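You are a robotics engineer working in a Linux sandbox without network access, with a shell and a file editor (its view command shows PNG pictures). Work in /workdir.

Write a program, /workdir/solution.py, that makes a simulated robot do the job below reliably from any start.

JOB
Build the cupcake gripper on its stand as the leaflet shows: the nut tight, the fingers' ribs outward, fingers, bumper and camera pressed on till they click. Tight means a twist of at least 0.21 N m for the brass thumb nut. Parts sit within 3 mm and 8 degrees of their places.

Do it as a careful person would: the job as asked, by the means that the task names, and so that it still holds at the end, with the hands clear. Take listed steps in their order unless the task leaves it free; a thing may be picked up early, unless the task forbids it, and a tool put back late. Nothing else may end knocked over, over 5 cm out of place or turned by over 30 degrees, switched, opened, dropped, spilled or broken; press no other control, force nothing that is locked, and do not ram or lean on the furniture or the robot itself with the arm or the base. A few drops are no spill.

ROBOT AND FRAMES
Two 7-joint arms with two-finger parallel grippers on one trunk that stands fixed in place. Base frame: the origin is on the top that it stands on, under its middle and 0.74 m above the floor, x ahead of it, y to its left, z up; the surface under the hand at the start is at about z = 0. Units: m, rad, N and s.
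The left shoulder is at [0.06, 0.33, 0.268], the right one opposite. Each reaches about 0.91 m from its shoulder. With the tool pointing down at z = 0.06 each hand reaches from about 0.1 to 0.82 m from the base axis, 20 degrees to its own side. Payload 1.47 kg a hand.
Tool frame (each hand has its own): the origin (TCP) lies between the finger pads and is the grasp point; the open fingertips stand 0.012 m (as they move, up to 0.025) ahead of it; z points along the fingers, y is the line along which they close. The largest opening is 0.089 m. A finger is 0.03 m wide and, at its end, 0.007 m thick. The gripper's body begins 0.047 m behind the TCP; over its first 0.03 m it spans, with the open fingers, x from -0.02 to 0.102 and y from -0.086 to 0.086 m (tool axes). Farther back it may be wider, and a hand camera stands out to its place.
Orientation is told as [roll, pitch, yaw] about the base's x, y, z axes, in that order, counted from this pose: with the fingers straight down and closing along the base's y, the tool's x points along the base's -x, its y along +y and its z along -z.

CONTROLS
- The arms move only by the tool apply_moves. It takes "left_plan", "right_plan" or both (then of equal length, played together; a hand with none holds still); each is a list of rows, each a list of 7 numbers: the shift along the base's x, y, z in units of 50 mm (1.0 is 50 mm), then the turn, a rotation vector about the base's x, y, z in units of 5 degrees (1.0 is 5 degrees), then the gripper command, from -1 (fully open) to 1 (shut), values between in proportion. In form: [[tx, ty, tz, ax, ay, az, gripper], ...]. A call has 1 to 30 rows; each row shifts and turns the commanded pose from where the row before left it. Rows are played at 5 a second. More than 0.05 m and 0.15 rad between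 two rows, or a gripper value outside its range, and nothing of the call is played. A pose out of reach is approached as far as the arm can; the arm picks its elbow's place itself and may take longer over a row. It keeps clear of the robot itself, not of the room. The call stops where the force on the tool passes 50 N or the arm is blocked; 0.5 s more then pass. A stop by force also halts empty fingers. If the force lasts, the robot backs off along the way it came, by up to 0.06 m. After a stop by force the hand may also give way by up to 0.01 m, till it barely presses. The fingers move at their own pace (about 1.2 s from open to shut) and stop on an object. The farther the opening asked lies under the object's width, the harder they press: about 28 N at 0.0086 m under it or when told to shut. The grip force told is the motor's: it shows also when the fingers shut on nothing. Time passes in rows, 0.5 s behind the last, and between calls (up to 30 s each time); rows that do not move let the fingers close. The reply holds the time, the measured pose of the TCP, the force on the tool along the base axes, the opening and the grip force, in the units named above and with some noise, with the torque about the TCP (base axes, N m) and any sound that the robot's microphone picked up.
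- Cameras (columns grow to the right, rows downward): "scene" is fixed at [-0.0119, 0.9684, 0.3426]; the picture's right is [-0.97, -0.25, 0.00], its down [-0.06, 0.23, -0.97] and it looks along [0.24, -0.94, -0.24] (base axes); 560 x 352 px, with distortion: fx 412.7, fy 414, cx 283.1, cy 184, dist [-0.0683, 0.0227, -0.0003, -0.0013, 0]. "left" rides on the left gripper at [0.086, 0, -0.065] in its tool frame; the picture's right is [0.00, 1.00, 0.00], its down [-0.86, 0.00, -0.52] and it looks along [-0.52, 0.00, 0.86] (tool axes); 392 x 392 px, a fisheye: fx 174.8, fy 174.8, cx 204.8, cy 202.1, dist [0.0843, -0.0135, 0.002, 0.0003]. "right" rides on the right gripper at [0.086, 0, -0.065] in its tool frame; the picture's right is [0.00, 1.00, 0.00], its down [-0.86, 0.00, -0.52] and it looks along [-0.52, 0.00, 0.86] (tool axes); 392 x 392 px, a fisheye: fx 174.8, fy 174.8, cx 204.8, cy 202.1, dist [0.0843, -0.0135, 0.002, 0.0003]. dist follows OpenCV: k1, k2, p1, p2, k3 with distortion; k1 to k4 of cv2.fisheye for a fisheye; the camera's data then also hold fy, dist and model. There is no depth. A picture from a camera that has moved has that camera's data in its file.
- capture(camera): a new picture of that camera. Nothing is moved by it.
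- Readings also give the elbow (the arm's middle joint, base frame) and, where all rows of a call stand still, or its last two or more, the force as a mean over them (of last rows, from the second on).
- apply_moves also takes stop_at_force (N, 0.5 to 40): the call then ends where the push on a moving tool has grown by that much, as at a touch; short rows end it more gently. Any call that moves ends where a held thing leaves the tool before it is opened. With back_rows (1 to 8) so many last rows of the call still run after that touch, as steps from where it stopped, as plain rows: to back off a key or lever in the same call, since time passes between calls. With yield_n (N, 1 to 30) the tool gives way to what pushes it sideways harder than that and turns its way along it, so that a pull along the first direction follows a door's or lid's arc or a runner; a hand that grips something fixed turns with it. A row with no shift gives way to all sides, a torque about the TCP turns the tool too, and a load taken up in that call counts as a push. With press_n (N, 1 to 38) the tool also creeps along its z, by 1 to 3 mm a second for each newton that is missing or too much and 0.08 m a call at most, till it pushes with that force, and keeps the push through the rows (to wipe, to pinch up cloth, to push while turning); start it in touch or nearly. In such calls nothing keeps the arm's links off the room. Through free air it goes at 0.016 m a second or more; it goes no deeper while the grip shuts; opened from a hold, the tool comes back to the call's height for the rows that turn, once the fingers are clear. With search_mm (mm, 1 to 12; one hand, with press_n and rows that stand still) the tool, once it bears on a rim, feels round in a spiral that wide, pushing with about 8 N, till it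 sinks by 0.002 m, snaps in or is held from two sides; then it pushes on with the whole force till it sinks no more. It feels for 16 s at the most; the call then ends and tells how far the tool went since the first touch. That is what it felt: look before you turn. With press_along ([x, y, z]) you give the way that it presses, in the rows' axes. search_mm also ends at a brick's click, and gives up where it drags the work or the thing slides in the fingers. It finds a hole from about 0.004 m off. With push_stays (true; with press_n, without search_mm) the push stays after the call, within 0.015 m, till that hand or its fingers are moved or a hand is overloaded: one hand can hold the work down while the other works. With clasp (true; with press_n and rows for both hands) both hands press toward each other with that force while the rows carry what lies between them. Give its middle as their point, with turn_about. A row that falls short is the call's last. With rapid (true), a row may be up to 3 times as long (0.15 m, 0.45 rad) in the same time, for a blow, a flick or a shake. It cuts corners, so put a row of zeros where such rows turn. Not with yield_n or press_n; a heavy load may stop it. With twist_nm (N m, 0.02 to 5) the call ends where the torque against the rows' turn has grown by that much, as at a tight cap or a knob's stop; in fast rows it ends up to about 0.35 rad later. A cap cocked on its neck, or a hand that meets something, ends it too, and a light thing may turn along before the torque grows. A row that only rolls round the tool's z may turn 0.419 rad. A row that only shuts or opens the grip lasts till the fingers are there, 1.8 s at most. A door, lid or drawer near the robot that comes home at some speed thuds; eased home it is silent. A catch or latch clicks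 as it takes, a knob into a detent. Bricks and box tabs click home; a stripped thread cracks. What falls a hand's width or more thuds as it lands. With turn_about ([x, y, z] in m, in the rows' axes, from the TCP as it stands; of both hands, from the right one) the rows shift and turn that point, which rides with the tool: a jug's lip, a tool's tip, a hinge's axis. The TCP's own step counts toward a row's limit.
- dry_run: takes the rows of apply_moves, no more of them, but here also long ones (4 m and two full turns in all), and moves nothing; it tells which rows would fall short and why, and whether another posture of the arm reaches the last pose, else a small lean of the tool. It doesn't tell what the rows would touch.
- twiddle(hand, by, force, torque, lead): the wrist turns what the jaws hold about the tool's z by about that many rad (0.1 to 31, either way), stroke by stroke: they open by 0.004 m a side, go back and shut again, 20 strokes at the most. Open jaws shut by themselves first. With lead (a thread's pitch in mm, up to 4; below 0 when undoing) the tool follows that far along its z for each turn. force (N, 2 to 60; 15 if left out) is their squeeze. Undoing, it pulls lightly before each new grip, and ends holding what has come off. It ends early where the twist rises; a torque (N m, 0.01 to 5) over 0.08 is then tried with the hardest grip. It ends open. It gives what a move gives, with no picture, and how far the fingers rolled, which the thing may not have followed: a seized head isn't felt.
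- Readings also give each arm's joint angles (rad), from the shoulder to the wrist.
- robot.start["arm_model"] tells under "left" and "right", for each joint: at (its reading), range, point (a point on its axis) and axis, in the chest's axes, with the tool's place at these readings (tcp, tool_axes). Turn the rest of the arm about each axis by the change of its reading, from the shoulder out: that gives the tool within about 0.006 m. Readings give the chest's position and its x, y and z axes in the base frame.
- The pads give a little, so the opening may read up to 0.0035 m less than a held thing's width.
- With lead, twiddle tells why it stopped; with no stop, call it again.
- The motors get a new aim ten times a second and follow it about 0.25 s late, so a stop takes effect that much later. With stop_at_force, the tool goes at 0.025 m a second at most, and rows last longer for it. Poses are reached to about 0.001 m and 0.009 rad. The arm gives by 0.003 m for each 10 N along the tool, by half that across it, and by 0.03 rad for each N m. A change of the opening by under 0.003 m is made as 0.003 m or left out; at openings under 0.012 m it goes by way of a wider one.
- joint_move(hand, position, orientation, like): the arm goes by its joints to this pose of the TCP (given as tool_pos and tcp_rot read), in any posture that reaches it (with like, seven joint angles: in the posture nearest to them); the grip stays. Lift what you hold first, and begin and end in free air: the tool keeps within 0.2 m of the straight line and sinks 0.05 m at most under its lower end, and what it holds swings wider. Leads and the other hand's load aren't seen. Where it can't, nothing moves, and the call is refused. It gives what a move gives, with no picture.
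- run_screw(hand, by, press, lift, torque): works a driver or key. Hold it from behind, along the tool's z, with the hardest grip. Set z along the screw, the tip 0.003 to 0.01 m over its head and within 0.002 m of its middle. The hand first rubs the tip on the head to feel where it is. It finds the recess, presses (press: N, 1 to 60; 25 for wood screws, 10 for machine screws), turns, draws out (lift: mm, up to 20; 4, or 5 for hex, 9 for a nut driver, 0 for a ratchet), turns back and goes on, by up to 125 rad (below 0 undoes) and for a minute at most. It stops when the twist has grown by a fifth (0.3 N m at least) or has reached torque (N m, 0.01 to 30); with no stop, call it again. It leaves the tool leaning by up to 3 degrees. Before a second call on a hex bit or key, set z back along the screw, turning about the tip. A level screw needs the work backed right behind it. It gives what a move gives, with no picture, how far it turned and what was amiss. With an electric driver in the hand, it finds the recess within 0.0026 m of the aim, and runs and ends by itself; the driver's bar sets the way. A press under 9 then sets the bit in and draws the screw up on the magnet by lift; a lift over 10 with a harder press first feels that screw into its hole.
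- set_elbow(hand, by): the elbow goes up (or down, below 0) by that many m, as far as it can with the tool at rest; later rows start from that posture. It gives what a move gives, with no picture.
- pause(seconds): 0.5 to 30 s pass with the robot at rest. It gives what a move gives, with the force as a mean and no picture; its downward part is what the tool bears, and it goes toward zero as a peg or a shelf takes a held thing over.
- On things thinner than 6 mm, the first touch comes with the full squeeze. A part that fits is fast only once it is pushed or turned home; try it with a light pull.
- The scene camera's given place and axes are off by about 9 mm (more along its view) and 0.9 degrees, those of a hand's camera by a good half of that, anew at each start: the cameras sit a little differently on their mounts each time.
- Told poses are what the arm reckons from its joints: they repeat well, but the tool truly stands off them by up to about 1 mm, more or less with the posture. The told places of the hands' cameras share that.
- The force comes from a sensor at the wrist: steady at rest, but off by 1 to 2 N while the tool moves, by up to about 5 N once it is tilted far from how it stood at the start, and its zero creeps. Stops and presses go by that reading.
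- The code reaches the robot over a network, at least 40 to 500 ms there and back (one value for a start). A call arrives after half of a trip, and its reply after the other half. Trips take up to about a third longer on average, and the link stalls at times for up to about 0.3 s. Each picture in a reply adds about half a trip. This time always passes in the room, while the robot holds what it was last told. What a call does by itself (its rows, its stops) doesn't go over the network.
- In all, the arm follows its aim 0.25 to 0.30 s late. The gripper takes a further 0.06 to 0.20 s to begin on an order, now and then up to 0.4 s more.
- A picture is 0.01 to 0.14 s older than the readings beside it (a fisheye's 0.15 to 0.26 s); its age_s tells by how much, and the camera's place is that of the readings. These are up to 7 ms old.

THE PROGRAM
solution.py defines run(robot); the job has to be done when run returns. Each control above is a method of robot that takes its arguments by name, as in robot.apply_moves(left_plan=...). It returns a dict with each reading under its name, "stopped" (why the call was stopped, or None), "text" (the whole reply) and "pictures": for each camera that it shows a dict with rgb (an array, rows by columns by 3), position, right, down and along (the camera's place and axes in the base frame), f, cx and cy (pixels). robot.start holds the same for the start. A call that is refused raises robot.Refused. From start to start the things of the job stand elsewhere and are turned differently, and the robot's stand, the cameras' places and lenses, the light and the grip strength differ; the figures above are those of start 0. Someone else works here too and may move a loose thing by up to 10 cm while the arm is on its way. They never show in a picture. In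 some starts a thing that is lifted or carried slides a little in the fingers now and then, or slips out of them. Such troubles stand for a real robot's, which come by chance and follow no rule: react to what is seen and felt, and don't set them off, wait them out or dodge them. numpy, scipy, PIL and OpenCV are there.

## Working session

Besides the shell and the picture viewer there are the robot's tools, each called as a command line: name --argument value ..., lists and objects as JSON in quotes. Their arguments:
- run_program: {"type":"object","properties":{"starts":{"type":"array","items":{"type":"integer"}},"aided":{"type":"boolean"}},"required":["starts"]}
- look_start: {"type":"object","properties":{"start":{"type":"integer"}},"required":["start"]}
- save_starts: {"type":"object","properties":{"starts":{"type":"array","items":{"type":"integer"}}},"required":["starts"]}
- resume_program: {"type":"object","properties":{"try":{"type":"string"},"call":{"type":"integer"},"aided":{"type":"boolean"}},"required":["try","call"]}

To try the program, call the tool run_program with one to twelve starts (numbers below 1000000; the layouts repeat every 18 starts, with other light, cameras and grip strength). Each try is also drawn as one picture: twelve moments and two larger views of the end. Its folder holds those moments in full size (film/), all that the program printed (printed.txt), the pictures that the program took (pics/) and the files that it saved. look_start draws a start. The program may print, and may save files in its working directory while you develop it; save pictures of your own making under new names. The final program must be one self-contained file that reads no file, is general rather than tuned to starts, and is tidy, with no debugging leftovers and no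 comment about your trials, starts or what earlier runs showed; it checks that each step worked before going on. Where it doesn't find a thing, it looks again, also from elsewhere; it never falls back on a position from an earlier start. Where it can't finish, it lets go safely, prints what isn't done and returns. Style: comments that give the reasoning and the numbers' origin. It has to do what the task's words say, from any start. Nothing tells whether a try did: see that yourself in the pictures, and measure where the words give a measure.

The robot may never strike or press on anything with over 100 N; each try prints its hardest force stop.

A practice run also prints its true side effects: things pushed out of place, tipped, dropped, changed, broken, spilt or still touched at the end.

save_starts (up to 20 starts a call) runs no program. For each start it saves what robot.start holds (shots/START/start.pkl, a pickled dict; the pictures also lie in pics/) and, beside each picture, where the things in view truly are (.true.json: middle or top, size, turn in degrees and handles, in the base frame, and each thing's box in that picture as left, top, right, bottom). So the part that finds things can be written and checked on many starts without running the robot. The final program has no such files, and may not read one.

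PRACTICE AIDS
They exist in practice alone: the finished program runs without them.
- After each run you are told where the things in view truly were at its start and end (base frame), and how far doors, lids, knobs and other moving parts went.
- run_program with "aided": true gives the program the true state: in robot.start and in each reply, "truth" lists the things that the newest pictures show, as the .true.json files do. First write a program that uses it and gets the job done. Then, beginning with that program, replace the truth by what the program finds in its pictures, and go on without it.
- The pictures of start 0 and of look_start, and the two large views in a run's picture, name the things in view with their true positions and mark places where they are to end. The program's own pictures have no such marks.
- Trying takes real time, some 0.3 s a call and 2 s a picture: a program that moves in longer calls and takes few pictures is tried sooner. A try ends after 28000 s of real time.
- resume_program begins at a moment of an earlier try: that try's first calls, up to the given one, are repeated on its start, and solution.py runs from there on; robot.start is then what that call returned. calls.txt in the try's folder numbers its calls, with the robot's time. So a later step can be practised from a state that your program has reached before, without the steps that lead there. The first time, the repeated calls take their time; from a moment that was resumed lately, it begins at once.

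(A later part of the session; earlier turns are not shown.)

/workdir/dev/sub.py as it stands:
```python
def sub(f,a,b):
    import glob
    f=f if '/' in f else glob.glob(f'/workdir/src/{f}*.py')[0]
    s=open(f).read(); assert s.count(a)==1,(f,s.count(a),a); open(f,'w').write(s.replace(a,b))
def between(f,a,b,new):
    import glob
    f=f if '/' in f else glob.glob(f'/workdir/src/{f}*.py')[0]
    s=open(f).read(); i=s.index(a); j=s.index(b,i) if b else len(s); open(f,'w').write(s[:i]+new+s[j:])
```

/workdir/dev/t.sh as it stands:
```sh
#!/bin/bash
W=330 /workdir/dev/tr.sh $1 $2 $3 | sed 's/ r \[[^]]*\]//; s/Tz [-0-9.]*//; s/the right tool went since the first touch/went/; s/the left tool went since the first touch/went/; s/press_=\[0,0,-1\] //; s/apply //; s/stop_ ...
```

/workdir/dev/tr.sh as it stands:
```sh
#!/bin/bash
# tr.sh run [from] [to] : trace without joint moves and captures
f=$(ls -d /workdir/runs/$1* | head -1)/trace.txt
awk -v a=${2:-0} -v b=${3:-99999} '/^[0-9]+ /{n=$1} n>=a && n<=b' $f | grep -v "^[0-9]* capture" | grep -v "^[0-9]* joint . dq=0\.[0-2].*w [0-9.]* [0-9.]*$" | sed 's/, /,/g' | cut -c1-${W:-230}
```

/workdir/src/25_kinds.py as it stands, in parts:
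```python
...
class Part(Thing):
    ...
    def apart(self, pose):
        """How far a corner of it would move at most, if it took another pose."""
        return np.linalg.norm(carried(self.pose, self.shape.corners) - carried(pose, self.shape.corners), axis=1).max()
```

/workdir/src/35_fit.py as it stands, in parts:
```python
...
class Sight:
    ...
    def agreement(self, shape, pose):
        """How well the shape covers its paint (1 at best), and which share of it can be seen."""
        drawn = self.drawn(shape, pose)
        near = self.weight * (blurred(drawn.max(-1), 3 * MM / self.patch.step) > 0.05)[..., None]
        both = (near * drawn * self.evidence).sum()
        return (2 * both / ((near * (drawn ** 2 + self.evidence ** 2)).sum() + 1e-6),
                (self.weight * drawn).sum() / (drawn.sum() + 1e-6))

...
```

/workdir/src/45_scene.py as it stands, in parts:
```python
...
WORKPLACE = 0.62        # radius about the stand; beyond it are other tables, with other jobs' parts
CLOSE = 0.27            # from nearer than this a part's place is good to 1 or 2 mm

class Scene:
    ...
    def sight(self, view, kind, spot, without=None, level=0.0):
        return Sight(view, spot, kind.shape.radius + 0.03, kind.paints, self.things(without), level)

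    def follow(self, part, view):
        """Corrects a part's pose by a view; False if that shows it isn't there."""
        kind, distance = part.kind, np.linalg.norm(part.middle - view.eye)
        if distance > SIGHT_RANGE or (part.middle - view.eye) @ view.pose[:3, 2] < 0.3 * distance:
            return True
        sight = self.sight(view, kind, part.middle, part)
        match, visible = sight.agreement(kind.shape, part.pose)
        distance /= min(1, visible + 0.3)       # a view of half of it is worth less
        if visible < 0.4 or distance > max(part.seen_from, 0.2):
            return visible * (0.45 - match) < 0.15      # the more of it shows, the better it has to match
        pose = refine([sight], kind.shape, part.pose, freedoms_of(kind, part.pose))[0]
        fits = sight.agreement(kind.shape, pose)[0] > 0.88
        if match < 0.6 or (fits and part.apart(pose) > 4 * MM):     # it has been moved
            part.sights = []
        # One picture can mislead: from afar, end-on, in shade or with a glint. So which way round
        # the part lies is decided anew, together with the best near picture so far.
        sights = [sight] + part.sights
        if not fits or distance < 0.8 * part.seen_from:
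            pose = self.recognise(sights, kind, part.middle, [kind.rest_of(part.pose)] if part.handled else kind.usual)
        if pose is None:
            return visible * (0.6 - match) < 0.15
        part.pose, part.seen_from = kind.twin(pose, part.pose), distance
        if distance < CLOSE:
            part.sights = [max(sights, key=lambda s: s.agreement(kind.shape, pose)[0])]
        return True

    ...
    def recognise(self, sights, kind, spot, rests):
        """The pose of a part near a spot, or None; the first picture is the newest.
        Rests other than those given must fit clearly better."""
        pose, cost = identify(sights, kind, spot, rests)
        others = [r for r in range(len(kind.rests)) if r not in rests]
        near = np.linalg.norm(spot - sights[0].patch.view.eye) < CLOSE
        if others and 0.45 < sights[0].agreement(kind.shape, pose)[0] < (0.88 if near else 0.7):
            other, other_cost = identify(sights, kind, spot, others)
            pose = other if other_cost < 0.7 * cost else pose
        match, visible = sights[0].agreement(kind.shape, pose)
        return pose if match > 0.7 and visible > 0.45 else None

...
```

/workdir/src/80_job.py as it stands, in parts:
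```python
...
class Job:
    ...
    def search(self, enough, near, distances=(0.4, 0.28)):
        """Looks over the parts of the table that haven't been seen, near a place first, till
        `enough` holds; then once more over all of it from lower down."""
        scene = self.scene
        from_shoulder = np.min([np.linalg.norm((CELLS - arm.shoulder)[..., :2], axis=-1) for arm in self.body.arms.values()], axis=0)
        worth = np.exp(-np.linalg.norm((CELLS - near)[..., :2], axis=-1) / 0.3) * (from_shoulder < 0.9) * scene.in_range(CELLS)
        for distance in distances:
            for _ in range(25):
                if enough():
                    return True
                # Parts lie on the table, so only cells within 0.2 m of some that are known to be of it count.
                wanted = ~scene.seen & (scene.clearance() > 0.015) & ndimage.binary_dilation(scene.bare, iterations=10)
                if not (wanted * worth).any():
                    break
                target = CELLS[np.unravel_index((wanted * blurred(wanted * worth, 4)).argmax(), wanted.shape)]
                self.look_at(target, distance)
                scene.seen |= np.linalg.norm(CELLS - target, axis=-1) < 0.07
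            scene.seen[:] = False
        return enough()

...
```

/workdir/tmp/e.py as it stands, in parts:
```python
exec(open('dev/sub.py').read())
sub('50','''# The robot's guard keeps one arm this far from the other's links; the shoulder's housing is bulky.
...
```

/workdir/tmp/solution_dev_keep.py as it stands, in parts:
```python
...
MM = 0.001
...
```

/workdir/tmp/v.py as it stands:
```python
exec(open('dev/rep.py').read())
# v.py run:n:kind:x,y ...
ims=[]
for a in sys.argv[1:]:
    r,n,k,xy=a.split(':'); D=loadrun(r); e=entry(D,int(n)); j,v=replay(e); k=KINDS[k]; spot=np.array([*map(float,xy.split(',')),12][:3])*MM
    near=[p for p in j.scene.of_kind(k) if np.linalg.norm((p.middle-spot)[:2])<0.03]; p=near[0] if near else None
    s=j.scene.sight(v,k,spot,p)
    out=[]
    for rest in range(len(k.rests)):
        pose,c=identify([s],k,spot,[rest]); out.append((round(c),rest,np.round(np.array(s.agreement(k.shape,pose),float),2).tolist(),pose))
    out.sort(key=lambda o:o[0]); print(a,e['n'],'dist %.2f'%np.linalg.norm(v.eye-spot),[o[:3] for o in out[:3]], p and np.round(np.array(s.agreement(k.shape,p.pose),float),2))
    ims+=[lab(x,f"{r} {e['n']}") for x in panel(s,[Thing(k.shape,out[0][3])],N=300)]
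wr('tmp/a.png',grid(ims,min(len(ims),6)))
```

View /workdir/tmp/a.png

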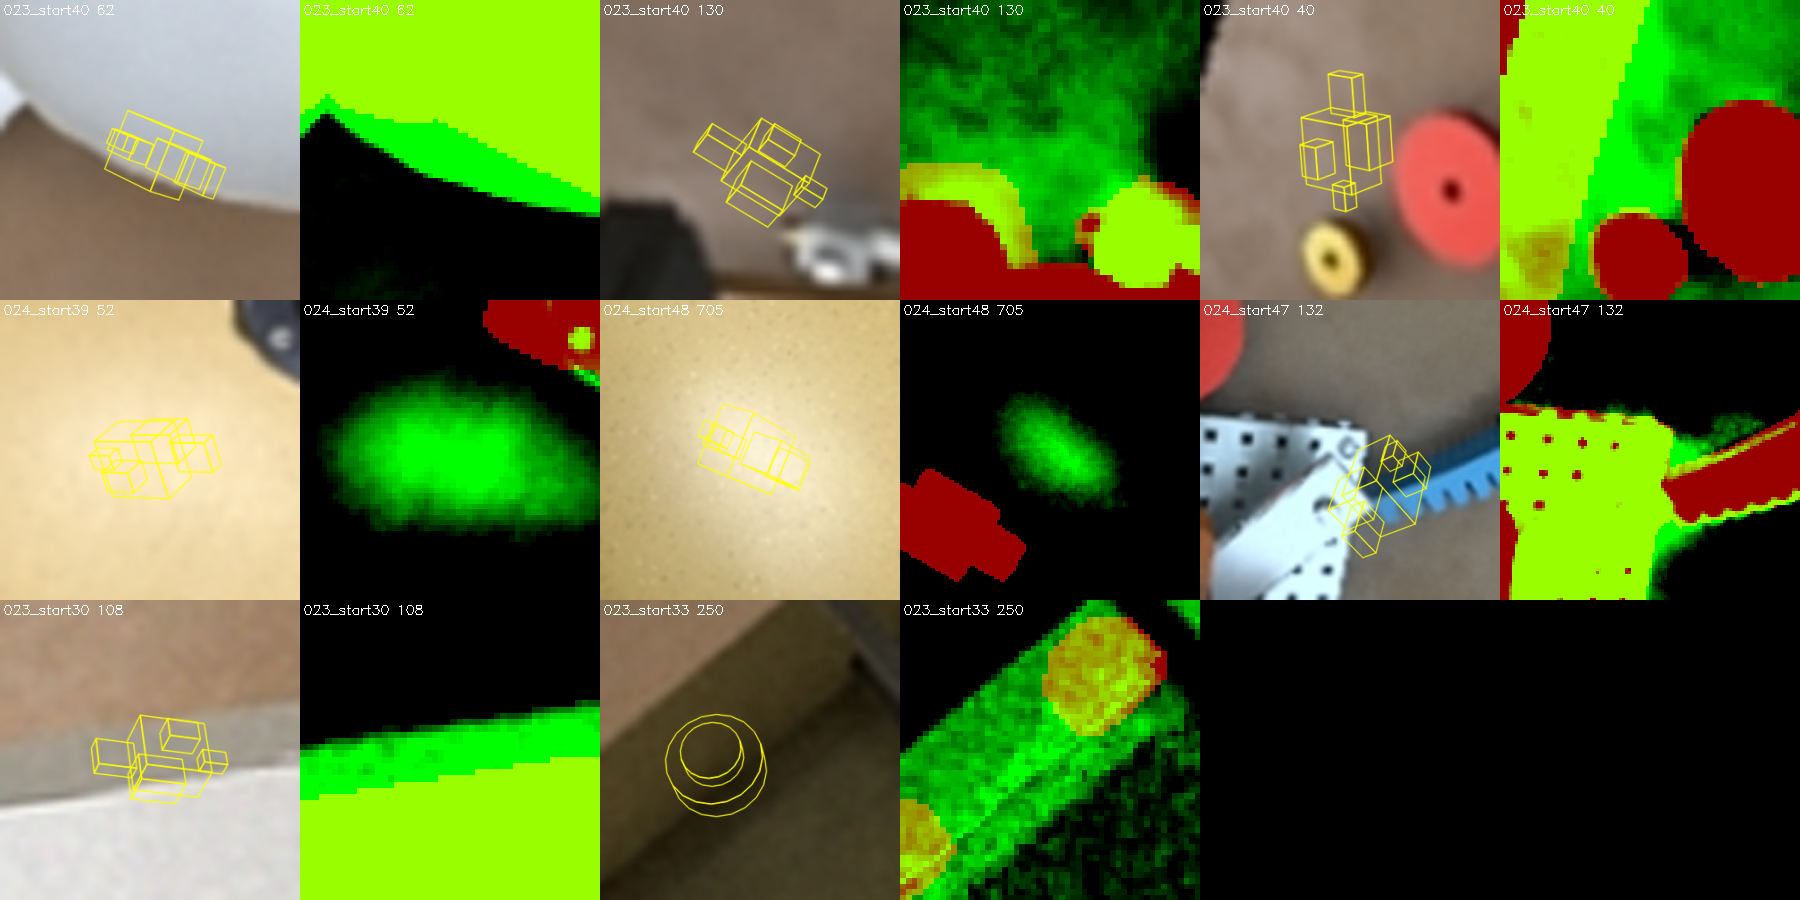

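```bash
cd /workdir && python3 - <<'E'
exec(open('dev/sub.py').read())
sub('45','''        if pose is None:
            return visible * (0.6 - match) < 0.15
''','''        if pose is None:        # what was only made out from afar has to stand up to a near look
            return visible * (0.6 - match) < 0.15 and not distance < CLOSE < part.seen_from
''')
sub('80','''        for distance in distances:
            for _ in range(25):
                if enough():''','''        for distance in distances:
            if distance != distances[0]:        # what is sought may have been taken for something else from afar
                scene.parts = [p for p in scene.parts if p.fitted or p.seen_from < CLOSE]
            for _ in range(25):
                if enough():''')
E
dev/t.sh 024_start43 165 275 | cut -c1-190 | grep -v "^[0-9]* [lr] \(s5 n=2\|n=3 p\)" | head -90
```

```text
STATE 165 mount
CHOSE mount@[599.6,199.8,19.0] y90 r0 d0.20 left pinch0 lean0 open44 cost0.2/0.5 final=True goal[570.1,-84.9,68.0] cpu24
    ~ mount@[600.1,199.1,19.0] y90 r0 d0.17 by 1.0  truth[-1.1,0.9,0.0] yaw90.0 tilt0
178 l s5 n=5 d=[0.6,-0.6,-48.6] p [599.4,202.9,52.6] F [0.3,0.0,-0.1]  w 44.0 0.0
179 l s5 n=5 d=[0.0,-0.2,-11.7] p [599.8,202.9,41.0] F [-0.4,0.1,0.2]  w 44.0 0.1
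181 l n=5 d=[-0.5,-0.2,59.9] p [598.9,202.7,101.1] F [-0.1,-0.1,-0.2]  w 24.1 26.9
PRINT Trying again: the left arm stopped on its way: stopped: the held thing left the tool; the commanded pose is now the measured one.
185 l s5 n=5 d=[0.0,0.0,60.0] p [612.4,117.8,241.9] F [-0.2,0.2,-0.1]  w 0.0 21.8
    + new mount@[631.0,207.7,19.0] y15 r0 d0.30  truth[0.0,1.3,-7.0] yaw-118.0 tilt90
STATE 189 mount
    ~ mount@[630.1,210.5,19.0] y-111 r0 d0.20 by 48.1  truth[0.9,-1.5,-7.0] yaw-118.0 tilt90
CHOSE mount@[630.1,210.5,19.0] y-111 r0 d0.20 left pinch0 lean0 open44 cost0.1/0.6 final=True goal[570.1,-84.9,68.0] cpu27
    ~ mount@[630.0,211.4,19.0] y-119 r0 d0.16 by 4.1  truth[1.0,-2.4,-7.0] yaw-118.0 tilt90
PRINT Trying again: the mount is not where it was.
STATE 196 mount
CHOSE mount@[630.0,211.4,19.0] y-119 r0 d0.16 left pinch0 lean0 open44 cost0.1/0.6 final=True goal[570.1,-84.9,68.0] cpu28
    ~ mount@[630.7,211.0,19.0] y-112 r0 d0.16 by 4.0  truth[0.3,-2.0,-7.0] yaw-118.0 tilt90
200 l s5 n=5 d=[0.8,-0.3,-47.6] p [628.5,209.7,52.8] F [-0.2,-0.4,0.2]  w 43.7 0.0
201 l s5 n=5 d=[0.5,-0.3,-11.9] p [628.9,209.0,41.2] F [-0.1,0.0,-0.1]  w 43.7 0.1
204 l n=5 d=[-0.1,0.2,59.7] p [629.3,209.8,101.2] F [-0.1,0.0,0.1]  w 43.1 0.0
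    ~ mount@[629.2,213.0,19.0] y96 r0 d0.16 by 51.4  truth[-0.2,-3.0,-7.0] yaw-112.0 tilt90
PRINT Trying again: the jaws shut to 16.5 mm on the mount.
STATE 205 mount
CHOSE mount@[629.2,213.0,19.0] y96 r0 d0.16 left pinch0 lean0 open44 cost0.1/0.6 final=True goal[570.1,-84.9,68.0] cpu29
    ~ mount@[627.7,206.5,19.0] y23 r0 d0.16 by 33.5  truth[1.3,3.5,-7.0] yaw-112.0 tilt90
PRINT Trying again: the mount is not where it was.
STATE 208 mount
CHOSE mount@[627.7,206.5,19.0] y23 r0 d0.16 left pinch0 lean0 open44 cost0.3/0.6 final=True goal[570.1,-84.9,68.0] cpu30
    ~ mount@[625.0,209.9,19.0] y-110 r0 d0.16 by 49.5  truth[4.0,0.1,-7.0] yaw-112.0 tilt90
PRINT Trying again: the mount is not where it was.
STATE 211 mount
CHOSE mount@[625.0,209.9,19.0] y-110 r0 d0.16 left pinch0 lean0 open44 cost0.1/0.6 final=True goal[570.1,-84.9,68.0] cpu31
    ~ mount@[629.5,213.3,19.0] y99 r0 d0.16 by 53.7  truth[-0.5,-3.3,-7.0] yaw-112.0 tilt90
PRINT Trying again: the mount is not where it was.
STATE 214 mount
CHOSE mount@[629.5,213.3,19.0] y99 r0 d0.16 left pinch0 lean0 open44 cost0.2/0.2 final=False goal[580.0,222.8,0.0] cpu32
    ~ mount@[627.4,213.7,19.0] y-120 r0 d0.16 by 49.4  truth[1.6,-3.7,-7.0] yaw-112.0 tilt90
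PRINT Trying again: the mount is not where it was.
STATE 217 mount
CHOSE mount@[627.4,213.7,19.0] y-120 r0 d0.16 left pinch0 lean0 open44 cost0.2/0.2 final=False goal[578.6,217.6,0.0] cpu33
    ~ mount@[629.1,210.1,11.8] y-113 r1 d0.16 by 35.8  truth[-0.1,-0.1,0.2] yaw-112.0 tilt90
PRINT Trying again: the mount is not where it was.
STATE 220 mount
CHOSE mount@[629.1,210.1,11.8] y-113 r1 d0.16 left pinch2 lean0 open70 cost0.0/0.1 final=False goal[568.1,235.1,11.8] cpu37
    ~ mount@[629.2,209.5,11.8] y-112 r1 d0.16 by 1.0  truth[-0.2,0.5,0.2] yaw-112.0 tilt90
225 l s5 n=5 d=[-0.4,-0.2,-47.9] p [627.8,211.0,41.3] F [0.2,-0.1,0.2]  w 71.1 0.1
226 l s5 n=6 d=[0.3,-0.4,-12.0] p [628.1,211.2,29.4] F [-0.1,-0.2,0.0]  w 71.1 0.1
228 l n=5 d=[-0.0,-0.5,59.7] p [628.5,210.3,88.7] F [-0.1,0.0,-0.3]  w 50.7 26.0
PRINT Trying again: the left arm stopped on its way: stopped: the held thing left the tool; the commanded pose is now the measured one.
231 l s5 n=5 d=[0.0,0.0,60.0] p [579.5,221.6,139.7] F [-0.1,0.0,-0.4]  w 0.0 16.7
    + new mount@[585.3,213.6,19.0] y-140 r0 d0.28  truth[-0.3,-1.6,-7.0] yaw-145.0 tilt90
STATE 235 mount
    ~ mount@[581.9,211.3,19.0] y126 r0 d0.20 by 41.1  truth[3.1,0.7,-7.0] yaw-145.0 tilt90
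CHOSE mount@[581.9,211.3,19.0] y126 r0 d0.20 left pinch0 lean0 open44 cost0.1/0.6 final=True goal[570.1,-84.9,68.0] cpu39
    ~ mount@[586.3,209.0,19.0] y-125 r0 d0.16 by 44.4  truth[-1.3,3.0,-7.0] yaw-145.0 tilt90
PRINT Trying again: the mount is not where it was.
STATE 242 mount
CHOSE mount@[586.3,209.0,19.0] y-125 r0 d0.16 left pinch0 lean0 open44 cost0.1/0.6 final=True goal[570.1,-84.9,68.0] cpu39
    ~ mount@[585.1,215.2,19.0] y-155 r0 d0.16 by 19.1  truth[-0.1,-3.2,-7.0] yaw-145.0 tilt90
PRINT Trying again: the mount is not where it was.
STATE 245 mount
CHOSE mount@[585.1,215.2,19.0] y-155 r0 d0.16 left pinch0 lean0 open44 cost0.1/0.6 final=True goal[570.1,-84.9,68.0] cpu40
    ~ mount@[586.7,213.3,19.0] y-130 r0 d0.16 by 13.3  truth[-1.7,-1.3,-7.0] yaw-145.0 tilt90
PRINT Trying again: the mount is not where it was.
STATE 248 mount
CHOSE mount@[586.7,213.3,19.0] y-130 r0 d0.16 left pinch0 lean0 open44 cost0.2/0.2 final=False goal[538.6,237.6,0.0] cpu41
    ~ finger@[493.3,102.3,11.2] y-119 r2 d0.16 by 0.5  truth[-0.3,-0.3,-0.2] yaw-119.0 tilt92
    ~ mount@[583.6,211.9,19.0] y125 r0 d0.16 by 43.3  truth[1.4,0.1,-7.0] yaw-145.0 tilt90
PRINT Trying again: the mount is not where it was.
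STATE 251 mount
CHOSE mount@[583.6,211.9,19.0] y125 r0 d0.16 left pinch0 lean0 open44 cost0.2/0.2 final=False goal[538.6,242.4,0.0] cpu43
    ~ mount@[582.6,216.7,19.0] y-148 r0 d0.16 by 40.4  truth[2.4,-4.7,-7.0] yaw-145.0 tilt90
PRINT Trying again: the mount is not where it was.
STATE 254 mount
CHOSE mount@[582.6,216.7,19.0] y-148 r0 d0.16 left pinch0 lean0 open44 cost0.2/0.2 final=False goal[537.6,238.6,0.0] cpu44
    ~ finger@[493.3,102.3,11.2] y-119 r2 d0.16 by 0.0  truth[-0.3,-0.3,-0.2] yaw-119.0 tilt92
    ~ mount@[586.0,212.5,11.8] y-146 r1 d0.16 by 36.6  truth[-1.0,-0.5,0.2] yaw-145.0 tilt90
PRINT Trying again: the mount is not where it was.
STATE 256 mount
CHOSE mount@[586.0,212.5,11.8] y-146 r1 d0.16 left pinch2 lean35 open70 cost0.7/1.7 final=False goal[537.6,241.4,0.0] cpu47
    ~ finger@[492.1,101.9,11.2] y-120 r2 d0.19 by 1.4  truth[0.9,0.1,-0.2] yaw-119.0 tilt92
    ~ mount@[583.2,213.7,11.7] y-140 r1 d0.18 by 6.1  truth[1.8,-1.7,0.3] yaw-145.0 tilt90
PRINT Trying again: the mount is not where it was.
STATE 261 mount
CHOSE mount@[583.2,213.7,11.7] y-140 r1 d0.18 left pinch2 lean25 open70 cost0.3/1.4 final=False goal[537.6,241.4,0.0] cpu49
    ~ mount@[583.7,213.3,11.7] y-141 r1 d0.16 by 1.1  truth[1.3,-1.3,0.3] yaw-145.0 tilt90
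264 l s5 n=5 d=[-12.6,15.5,-43.4] p [590.3,205.5,39.7] F [-0.3,-0.1,0.0]  w 70.3 0.0
266 l s5 n=5 d=[-3.5,3.7,-10.6] p [588.0,208.1,28.9] F [0.3,-0.3,0.3]  w 70.3 0.0
270 l n=5 d=[0.2,-0.6,59.6] p [587.8,208.6,88.2] F [0.3,0.0,-0.3]  w 51.5 26.1
    HELD mount@[540.5,240.0,69.5] y150 r0 d0.00 tilt0  truth[-0.5,1.0,2.5] yaw150.0 tilt4
```

```bash
cd /workdir && export OMP_NUM_THREADS=1 && cat src/20_shapes.py | sed -n 1,80p; python3 tmp/v.py 024_start43:191:mount:631,209 024_start43:198:mount:631,209 024_start43:207:mount:629,210 024_start43:210:mount:629,210 024_start43:241:mount:585,212 024_start43:247:mount:585,212
```

```text
# --------------------------------------------------------------------------
# The things. Sizes are in mm, measured on the parts, the stand and the robot.
# Each part's frame has its origin under its middle, z up as it sits when built.
# --------------------------------------------------------------------------

HOLE_PITCH = 152 / 12 * MM  # the stand's 152 mm plate has 12 x 12 holes
PLATE_TOP = 12 * MM
SLOT_RADIUS = 45 * MM       # of the hub's four slots, and so of mounts and fingers
PEG_RADIUS = 80 * MM        # of the camera's peg

# The stand's x axis runs along its bracket, over a corner of the plate.
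BRACKET = box((0, 92), (-12.5, 12.5), (34, 40), 'metal')
STAND = Shape(slab([(107.8, 0), (0, 107.8), (-107.8, 0), (0, -107.8)], (0, 12), 2, 'metal'),
              rod(35, (12, 20), 'metal'), rod(25, (20, 50), 'metal'), rod(32, (50, 66), 'metal'),
              rod(11.3, (66, 80), 'metal', sides=4), rod(4, (80, 122), 'metal', sides=8),
              BRACKET, rod(4, (40, 50), 'metal', at=(80, 0), sides=8))
BOARD = Shape(box((-112, 112), (-33, 33), (0, 15), 'wood'))
# The leaflet is a card that leans back over its foot; its x axis points from its front to its back.
LEAFLET = Shape(slab([(0, 0), (193, 0), (145, 265), (138, 265)], (-210, 210), 1, 'white'))
# Behind the leaflet the table ends; a higher bench with tools on it follows (same frame).
BENCH = Shape(box((250, 1000), (-1200, 1200), (0, 120), 'wood'), box((520, 1000), (-1200, 1200), (120, 400), 'wood'))

HUB = Shape(box((-62.5, 62.5), (-17, 17), (0, 15), 'orange'),
            box((-17, 17), (-62.5, 62.5), (0, 15), 'orange'),
            rod(40.5, (0, 15), 'orange', sides=4))
MOUNT = Shape(box((-9, 9), (-6, 6), (0, 13), 'white'),             # peg for the hub's slot
              box((-13, 13), (-11.75, 11.75), (13, 29), 'white'),  # body
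              box((-28, -13), (-6, 6), (13, 19), 'white'),         # tongue, under the disc
              box((-6, 6), (-4, 4), (29, 38), 'white'),            # peg for the finger
              box((13, 22.5), (-3, 3), (18, 24), 'brass'))         # hose fitting
DISC = Shape(rod(28, (0, 9), 'red', sides=32))
NUT = Shape(rod(9, (0, 6), 'brass'), rod(14.6, (6, 16), 'brass'))
BUMPER = Shape(rod(16, (0, 17), 'green'))
CAMERA = Shape(rod(12, (0, 37), 'black'), rod(8.5, (37, 43), 'metal', sides=12),
               rod(6, (42.8, 43), 'black', sides=12))       # body, lens ring, glass
# A finger bends toward -x; these are (z, smooth side, tips of the ribs).
FINGER_PROFILE = [(11, -12, 10.5), (45, -12, 3.7), (60, -13.8, -0.5), (77, -17.3, -5.8)]
FINGER = Shape(box((-12, 12), (-12, 12), (0, 11), 'black'),
               *[slab([(a[1], a[0]), (a[2], a[0]), (b[1], b[0]), (b[2], b[0])], (-10, 10), 1, 'blue')
                 for a, b in zip(FINGER_PROFILE, FINGER_PROFILE[1:])])

# The robot's camera mast between the arms, and an arm's foot and column.
MAST = Shape(rod(52, (0, 45), 'black', sides=12), box((-40, 40), (-35, 35), (45, 80), 'black'),
             box((-105, 70), (-32, 32), (75, 115), 'black'),
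             slab([(-12, 110), (38, 110), (-155, 830), (-205, 830)], (-22, 22), 1, 'black'),
             box((-260, -60), (-90, 90), (760, 950), 'black'))
COLUMN = Shape(rod(63, (0, 10), 'white', sides=16), rod(47, (10, 330), 'white', sides=16),
               box((-95, -40), (-15, 15), (15, 50), 'white'))

# The gripper in its tool frame, and one jaw with its links, counted from the pad's tip.
OPEN = 0.0887
CAMERA_AT = np.array([86, 0, -65]) * MM
PAD_HALF_WIDTH, PAD_LENGTH = 15 * MM, 37 * MM
PALM = Shape(Piece([(x * sx, y * sy, z) for x, y, z in ((24, 49, -49), (35, 49, -135), (37, 38, -160))
                    for sx in (-1, 1) for sy in (-1, 1)], 'white'),
             box((-58, -30), (-16, 16), (-119, -83), 'black'),
             slab([(73, -78), (101, -63), (113, -85), (86, -100)], (-18, 18), 1, 'black'),
             slab([(36, -128), (36, -117), (80, -88), (86, -98)], (-12, 12), 1, 'black'))
BARE_PALM = Shape(PALM.pieces[0])        # without the camera
JAW = Shape(slab([(0, 0), (7, 0), (11, -37), (0, -37)], (-15, 15), 0, 'black'),
            Piece([(s * x, y, z) for x, y, z in ((15, 0, -37), (15, 14, -37), (15, 22, -50), (15, 0, -54),
                                                 (8, 46, -74), (8, 42, -84)) for s in (-1, 1)], 'black'))


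def tip_ahead(opening):
    """How far the fingertips stand ahead of the TCP: they swing on 55 mm links."""
    return np.sqrt(0.055 ** 2 - (opening / 2 - 0.0089) ** 2) - 0.030


def jaw_frames(opening):
    return [frame(np.diag([side, side, 1.0]), (0, side * opening / 2, tip_ahead(opening)))
            for side in (1, -1)]


def gripper_things(tool, opening, palm=PALM):
    return [Thing(palm, tool)] + [Thing(JAW, tool @ jaw) for jaw in jaw_frames(opening)]
024_start43:191:mount:631,209 192 dist 0.20 [(36, 1, [0.98, 1.0]), (86, 3, [0.94, 1.0]), (157, 6, [0.89, 1.0])] [0.82 1.  ]
024_start43:198:mount:631,209 199 dist 0.17 [(30, 1, [0.97, 1.0]), (108, 3, [0.91, 1.0]), (175, 2, [0.89, 1.0])] [0.86 1.  ]
024_start43:207:mount:629,210 208 dist 0.17 [(16, 1, [0.97, 1.0]), (104, 3, [0.91, 1.0]), (124, 4, [0.88, 1.0])] [0.77 1.  ]
024_start43:210:mount:629,210 211 dist 0.17 [(29, 1, [0.98, 1.0]), (94, 3, [0.92, 1.0]), (128, 4, [0.92, 1.0])] [0.75 1.  ]
024_start43:241:mount:585,212 242 dist 0.17 [(39, 1, [0.97, 1.0]), (69, 3, [0.94, 1.0]), (113, 5, [0.92, 1.0])] [0.84 1.  ]
024_start43:247:mount:585,212 248 dist 0.17 [(30, 1, [0.97, 1.0]), (106, 3, [0.91, 1.0]), (186, 2, [0.9, 1.0])] [0.85 1.  ]
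```

View /workdir/tmp/a.png

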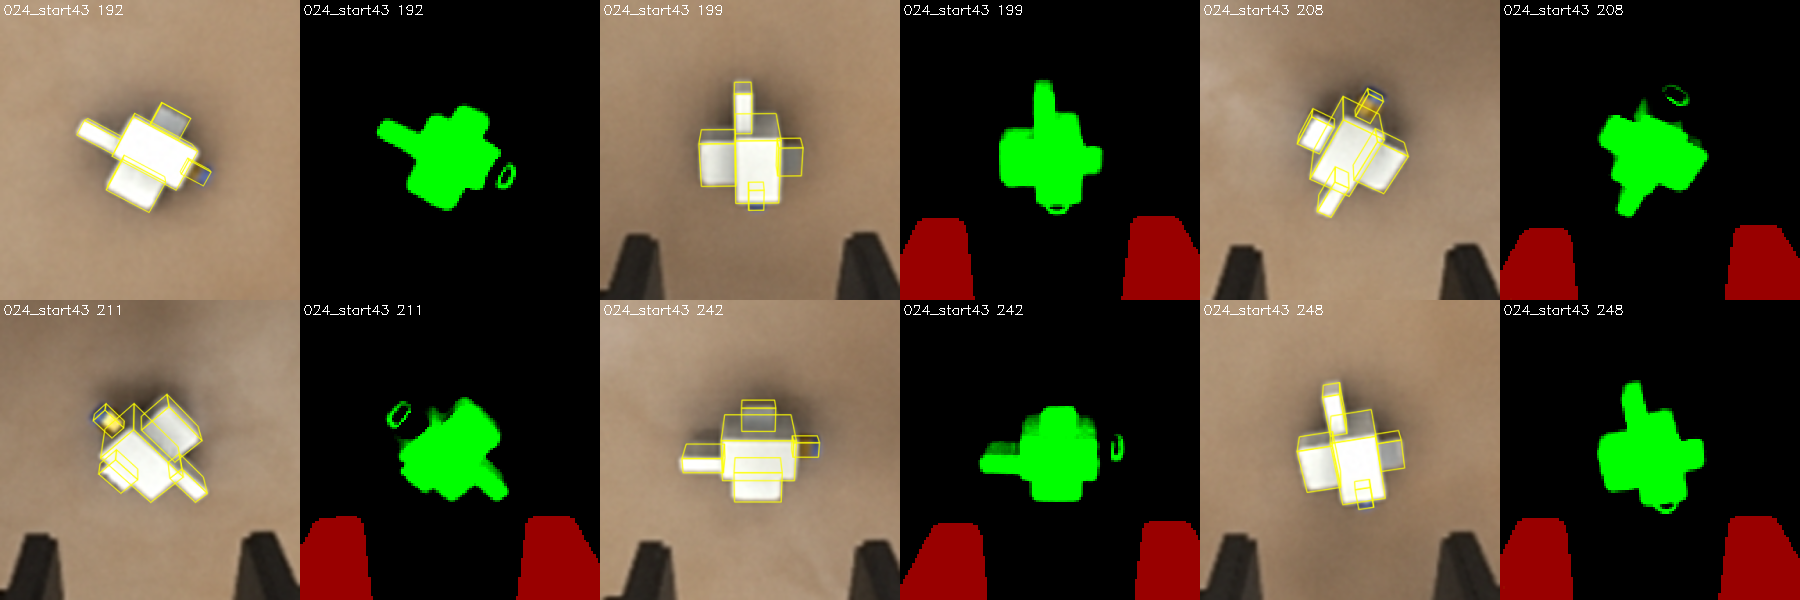

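```bash
cd /workdir && export OMP_NUM_THREADS=1 && python3 - <<'E'
exec(open('dev/sub.py').read())
sub('45','''        fits = sight.agreement(kind.shape, pose)[0] > 0.88
        if match < 0.6 or (fits and part.apart(pose) > 4 * MM):     # it has been moved''','''        refined = sight.agreement(kind.shape, pose)[0]
        if match < 0.6 or (refined > 0.88 and part.apart(pose) > 4 * MM):       # it has been moved''')
sub('45',"if not fits or distance < 0.8 * part.seen_from:","if refined < SURE or distance < 0.8 * part.seen_from:")
sub('45',"< (0.88 if near else 0.7):","< (SURE if near else 0.7):")
sub('45','''CLOSE = 0.27 ''','''SURE = 0.95             # a part's outline matches by up to 0.94 in a wrong rest too
CLOSE = 0.27 ''')
E
A="024_start43 024_start44 024_start47 024_start34 024_start35 024_start36 023_start40 023_start41 023_start42"; B="024_start45 024_start46 024_start37 024_start38 024_start39 023_start29 023_start30 023_start31 023_start32 023_start33"
(time python3 dev/replaytest.py $A) > tmp/oA 2>&1 & python3 dev/replaytest.py $B > tmp/oB 2>&1; wait; cat tmp/oA tmp/oB
```

```text
024_start43 147 mount@[875.1, -58.3, 19.0] y133 r0 d0.27 err 1.9 ang 0 False
024_start43 165 mount@[599.6, 199.8, 19.0] y90 r0 d0.20 err 0.8 ang 0 False
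024_start43 192 mount@[630.7, 210.7, 11.8] y-118 r1 d0.20 err 7.5 ang 90 True
024_start43 196 mount@[631.1, 209.4, 11.8] y-119 r1 d0.17 err 7.3 ang 90 True
024_start43 199 mount@[631.1, 208.0, 11.8] y-119 r1 d0.17 err 7.3 ang 90 True
024_start43 205 mount@[629.3, 209.2, 11.8] y-113 r1 d0.16 err 7.3 ang 90 True
024_start43 208 mount@[629.6, 210.2, 11.8] y-112 r1 d0.17 err 7.3 ang 90 True
024_start43 211 mount@[629.8, 210.1, 11.8] y-113 r1 d0.17 err 7.3 ang 90 True
024_start43 214 mount@[629.5, 209.0, 11.8] y-113 r1 d0.17 err 7.3 ang 90 True
024_start43 217 mount@[629.6, 209.0, 11.8] y-114 r1 d0.17 err 7.3 ang 90 True
024_start43 220 mount@[629.1, 210.0, 11.8] y-113 r1 d0.17 err 7.3 ang 90 True
024_start43 224 mount@[629.2, 209.5, 11.8] y-112 r1 d0.16 err 7.3 ang 90 True
024_start43 238 mount@[584.6, 212.3, 11.8] y-145 r1 d0.20 err 7.3 ang 90 True
024_start43 242 mount@[584.5, 212.3, 11.7] y-144 r1 d0.17 err 7.3 ang 90 True
024_start43 245 mount@[584.7, 211.6, 11.7] y-146 r1 d0.17 err 7.3 ang 90 True
024_start43 248 mount@[584.7, 211.8, 11.8] y-145 r1 d0.17 err 7.3 ang 90 True
024_start43 251 mount@[585.3, 212.6, 11.7] y-144 r1 d0.17 err 7.3 ang 90 True
024_start43 254 mount@[585.3, 212.1, 11.8] y-146 r1 d0.17 err 7.3 ang 90 True
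024_start43 256 mount@[586.1, 212.5, 11.8] y-147 r1 d0.17 err 7.4 ang 90 True
024_start43 263 mount@[585.5, 212.1, 11.7] y-147 r1 d0.16 err 7.3 ang 90 True
024_start43 525 finger@[309.8, 173.9, 12.0] y96 r1 d0.20 err 2.6 ang 118 True
024_start43 537 finger@[309.2, 174.0, 12.0] y95 r1 d0.15 err 2.4 ang 118 True
024_start43 673 camera@[584.7, 178.2, 21.5] y-30 r0 d0.17 err 4.2 ang 0 True
024_start47 200 mount@[-91.0, 77.9, 19.0] y-75 r0 d0.16 err 1.3 ang 61 True
024_start47 861 finger@[201.1, -38.6, 11.2] y25 r2 d1.00 err 41.5 ang 168 False
024_start47 865 finger@[201.1, -38.6, 11.2] y25 r2 d1.00 err 41.5 ang 168 False
024_start47 869 finger@[201.1, -38.6, 11.2] y25 r2 d1.00 err 41.5 ang 168 False
024_start47 873 finger@[201.1, -38.6, 11.2] y25 r2 d1.00 err 41.5 ang 168 False
024_start47 877 finger@[213.3, -66.6, 38.5] y127 r0 d0.26 err 13.4 ang 120 True
024_start47 897 finger@[286.8, -240.7, 38.5] y125 r0 d0.18 err 39.7 ang 120 True
024_start47 902 finger@[261.4, -254.8, 12.0] y-145 r1 d0.16 err 3.4 ang 117 True
024_start47 913 finger@[261.3, -255.4, 12.0] y-146 r1 d0.18 err 3.0 ang 118 True
024_start35 236 finger@[264.9, -209.7, 11.2] y65 r2 d0.19 err 4.2 ang 3 True
hub 14 [1.1 1.6 2.1]
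mount 119 [1.2 7.3 7.4]
finger 184 [ 1.2  2.4 41.5]
disc 22 [0.6 1.8 2. ]
camera 55 [1.2 2.4 3.6]
nut 19 [0.8 2.  2.4]
bumper 27 [1.2 2.3 3.5]

real	1m45.740s
user	1m44.882s
sys	0m0.204s
024_start46 422 camera@[350.6, -57.7, 12.0] y77 r1 d0.19 err 9.7 ang 0 True
024_start46 604 camera@[581.8, 160.9, 21.5] y-90 r0 d0.17 err 4.5 ang 0 True
023_start31 385 camera@[234.4, -3.1, 12.0] y-95 r1 d0.22 err 6.7 ang 0 True
Traceback (most recent call last):
  File "/workdir/dev/replaytest.py", line 5, in <module>
    D=loadrun(run); mem=[]
  File "<string>", line 4, in loadrun
IndexError: list index out of range
```

```bash
cd /workdir && export OMP_NUM_THREADS=1 && python3 tmp/v.py 024_start43:147:mount:875,-58 024_start43:165:mount:600,200 024_start47:200:mount:-91,78 024_start46:422:camera:350,-58 023_start31:385:camera:234,-3 024_start47:865:finger:213,-66; dev/t.sh 024_start47 170 275 | grep -v "^[0-9]* [lr] " | cut -c1-170 | head -50
```

```text
024_start43:147:mount:875,-58 147 dist 0.16 [(1709, 0, [0.51, 0.99]), (1726, 1, [0.8, 0.99]), (1726, 3, [0.81, 0.97])] [0.45 0.99]
024_start43:165:mount:600,200 165 dist 0.16 [(1718, 0, [0.46, 1.0]), (1737, 3, [0.68, 1.0]), (1748, 1, [0.62, 1.0])] [0.43 1.  ]
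024_start47:200:mount:-91,78 200 dist 0.16 [(5310, 7, [0.84, 0.99]), (5338, 2, [0.84, 0.98]), (5357, 1, [0.82, 1.0])] [0.8 1. ]
024_start46:422:camera:350,-58 422 dist 0.19 [(1618, 1, [0.89, 1.0]), (2240, 0, [0.77, 1.0]), (2445, 2, [0.74, 0.99])] [0.9 1. ]
023_start31:385:camera:234,-3 385 dist 0.21 [(209, 1, [0.91, 1.0]), (508, 2, [0.83, 0.63]), (603, 0, [0.78, 0.64])] [0.87 1.  ]
024_start47:865:finger:213,-66 865 dist 0.18 [(65, 1, [0.95, 0.28]), (71, 4, [0.95, 0.28]), (100, 0, [0.93, 0.72])] [0.74 0.44]
INSPECT True mount@[291.6,38.3,87.0] y46 r0 d0.16 [0.93 1.  ]  truth[0.4,-1.3,-0.0] yaw45.0 tilt0 hub hub@[262.1,8.0,73.5] y46 r0 d0.16  truth[-0.1,-0.0,0.5] yaw45.0 tilt
STATE 174 mount
CHOSE mount@[-87.5,79.4,19.0] y70 r0 d0.33 left pinch2 lean45 open70 cost1.8/1.0 final=False goal[221.4,-262.4,0.0] cpu100
    ~ mount@[-92.0,78.6,19.0] y-15 r0 d0.16 by 37.3  truth[0.0,0.4,0.0] yaw-14.0 tilt0
    + new mount@[113.2,259.0,19.0] y103 r0 d0.31  truth[-205.2,-180.0,0.0] yaw-14.0 tilt0
    + new mount@[-190.8,84.2,19.0] y148 r0 d0.20  truth[98.8,-5.2,0.0] yaw-14.0 tilt0
PRINT Trying again: the mount is not where it was.
STATE 181 mount
    - lost mount@[113.2,259.0,19.0] y103 r0 d0.31
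CHOSE mount@[-92.0,78.6,19.0] y-15 r0 d0.16 left pinch0 lean45 open44 cost1.7/1.0 final=False goal[217.6,-261.4,0.0] cpu130
    ~ mount@[-91.1,77.9,19.0] y-77 r0 d0.16 by 27.5  truth[-0.9,1.1,0.0] yaw-14.0 tilt0
    ~ mount@[-201.2,89.7,19.0] y152 r0 d0.17 by 12.7  truth[109.2,-10.7,0.0] yaw-14.0 tilt0
    + new mount@[102.8,240.8,19.0] y-30 r0 d0.30  truth[-194.8,-161.8,0.0] yaw-14.0 tilt0
    + new mount@[-228.8,88.0,19.0] y-85 r0 d0.20  truth[136.8,-9.0,0.0] yaw-14.0 tilt0
    + new camera@[-53.3,309.2,12.0] y-159 r1 d0.29  truth[496.3,-502.2,-0.0] yaw23.0 tilt90
    + new camera@[-8.0,72.9,12.0] y139 r1 d0.20  truth[451.0,-265.9,-0.0] yaw23.0 tilt90
    + new camera@[-88.7,143.5,12.0] y160 r1 d0.20  truth[531.7,-336.5,-0.0] yaw23.0 tilt90
PRINT Trying again: the mount is not where it was.
STATE 200 mount
    - lost mount@[102.8,240.8,19.0] y-30 r0 d0.30
CHOSE mount@[-91.1,77.9,19.0] y-77 r0 d0.16 right pinch0 lean20 open44 cost1.9/0.2 final=False goal[158.6,177.6,0.0] cpu146
    - lost mount@[-201.2,89.7,19.0] y152 r0 d0.17
    - lost mount@[-228.8,88.0,19.0] y-85 r0 d0.20
    - lost camera@[-8.0,72.9,12.0] y139 r1 d0.20
    - lost camera@[-88.7,143.5,12.0] y160 r1 d0.20
    ~ mount@[-92.2,80.1,19.0] y-9 r0 d0.16 by 29.8  truth[0.2,-1.1,-0.0] yaw-14.0 tilt0
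PRINT Trying again: the mount is not where it was.
STATE 216 mount
CHOSE mount@[-92.2,80.1,19.0] y-9 r0 d0.16 left pinch1 lean0 open32 cost2.9/1.7 final=False goal[258.6,-357.6,0.0] cpu200
    ~ mount@[-91.7,79.6,19.0] y-14 r0 d0.17 by 2.8  truth[-0.3,-0.6,0.0] yaw-14.0 tilt0
    + new camera@[-62.5,160.0,12.0] y136 r1 d0.20  truth[505.5,-353.0,-0.0] yaw23.0 tilt90
    + new camera@[17.6,74.5,12.0] y-57 r1 d0.20  truth[425.4,-267.5,-0.0] yaw23.0 tilt90
    HELD mount@[260.3,-359.0,69.7] y120 r0 d0.00 tilt0  truth[-2.3,0.0,-48.7] yaw120.0 tilt0
    + new mount@[264.6,-352.0,19.0] y119 r0 d0.20  truth[-6.6,-7.0,2.0] yaw120.0 tilt0
PRINT Trying again: the mount has slipped out.
STATE 257 mount
CHOSE mount@[264.6,-352.0,19.0] y119 r0 d0.20 left pinch0 lean0 open44 cost0.6/0.6 final=True goal[229.9,39.5,68.0] cpu214
    ~ mount@[258.5,-358.0,19.0] y120 r0 d0.16 by 9.0  truth[-0.5,-1.0,0.0] yaw120.0 tilt0
PRINT Trying again: the mount is not where it was.
STATE 267 mount
CHOSE mount@[258.5,-358.0,19.0] y120 r0 d0.16 left pinch0 lean0 open44 cost2.3/2.0 final=True goal[229.9,39.5,68.0] cpu215
    ~ mount@[258.8,-358.6,19.0] y120 r0 d0.16 by 0.7  truth[-0.8,-0.4,0.0] yaw120.0 tilt0
```

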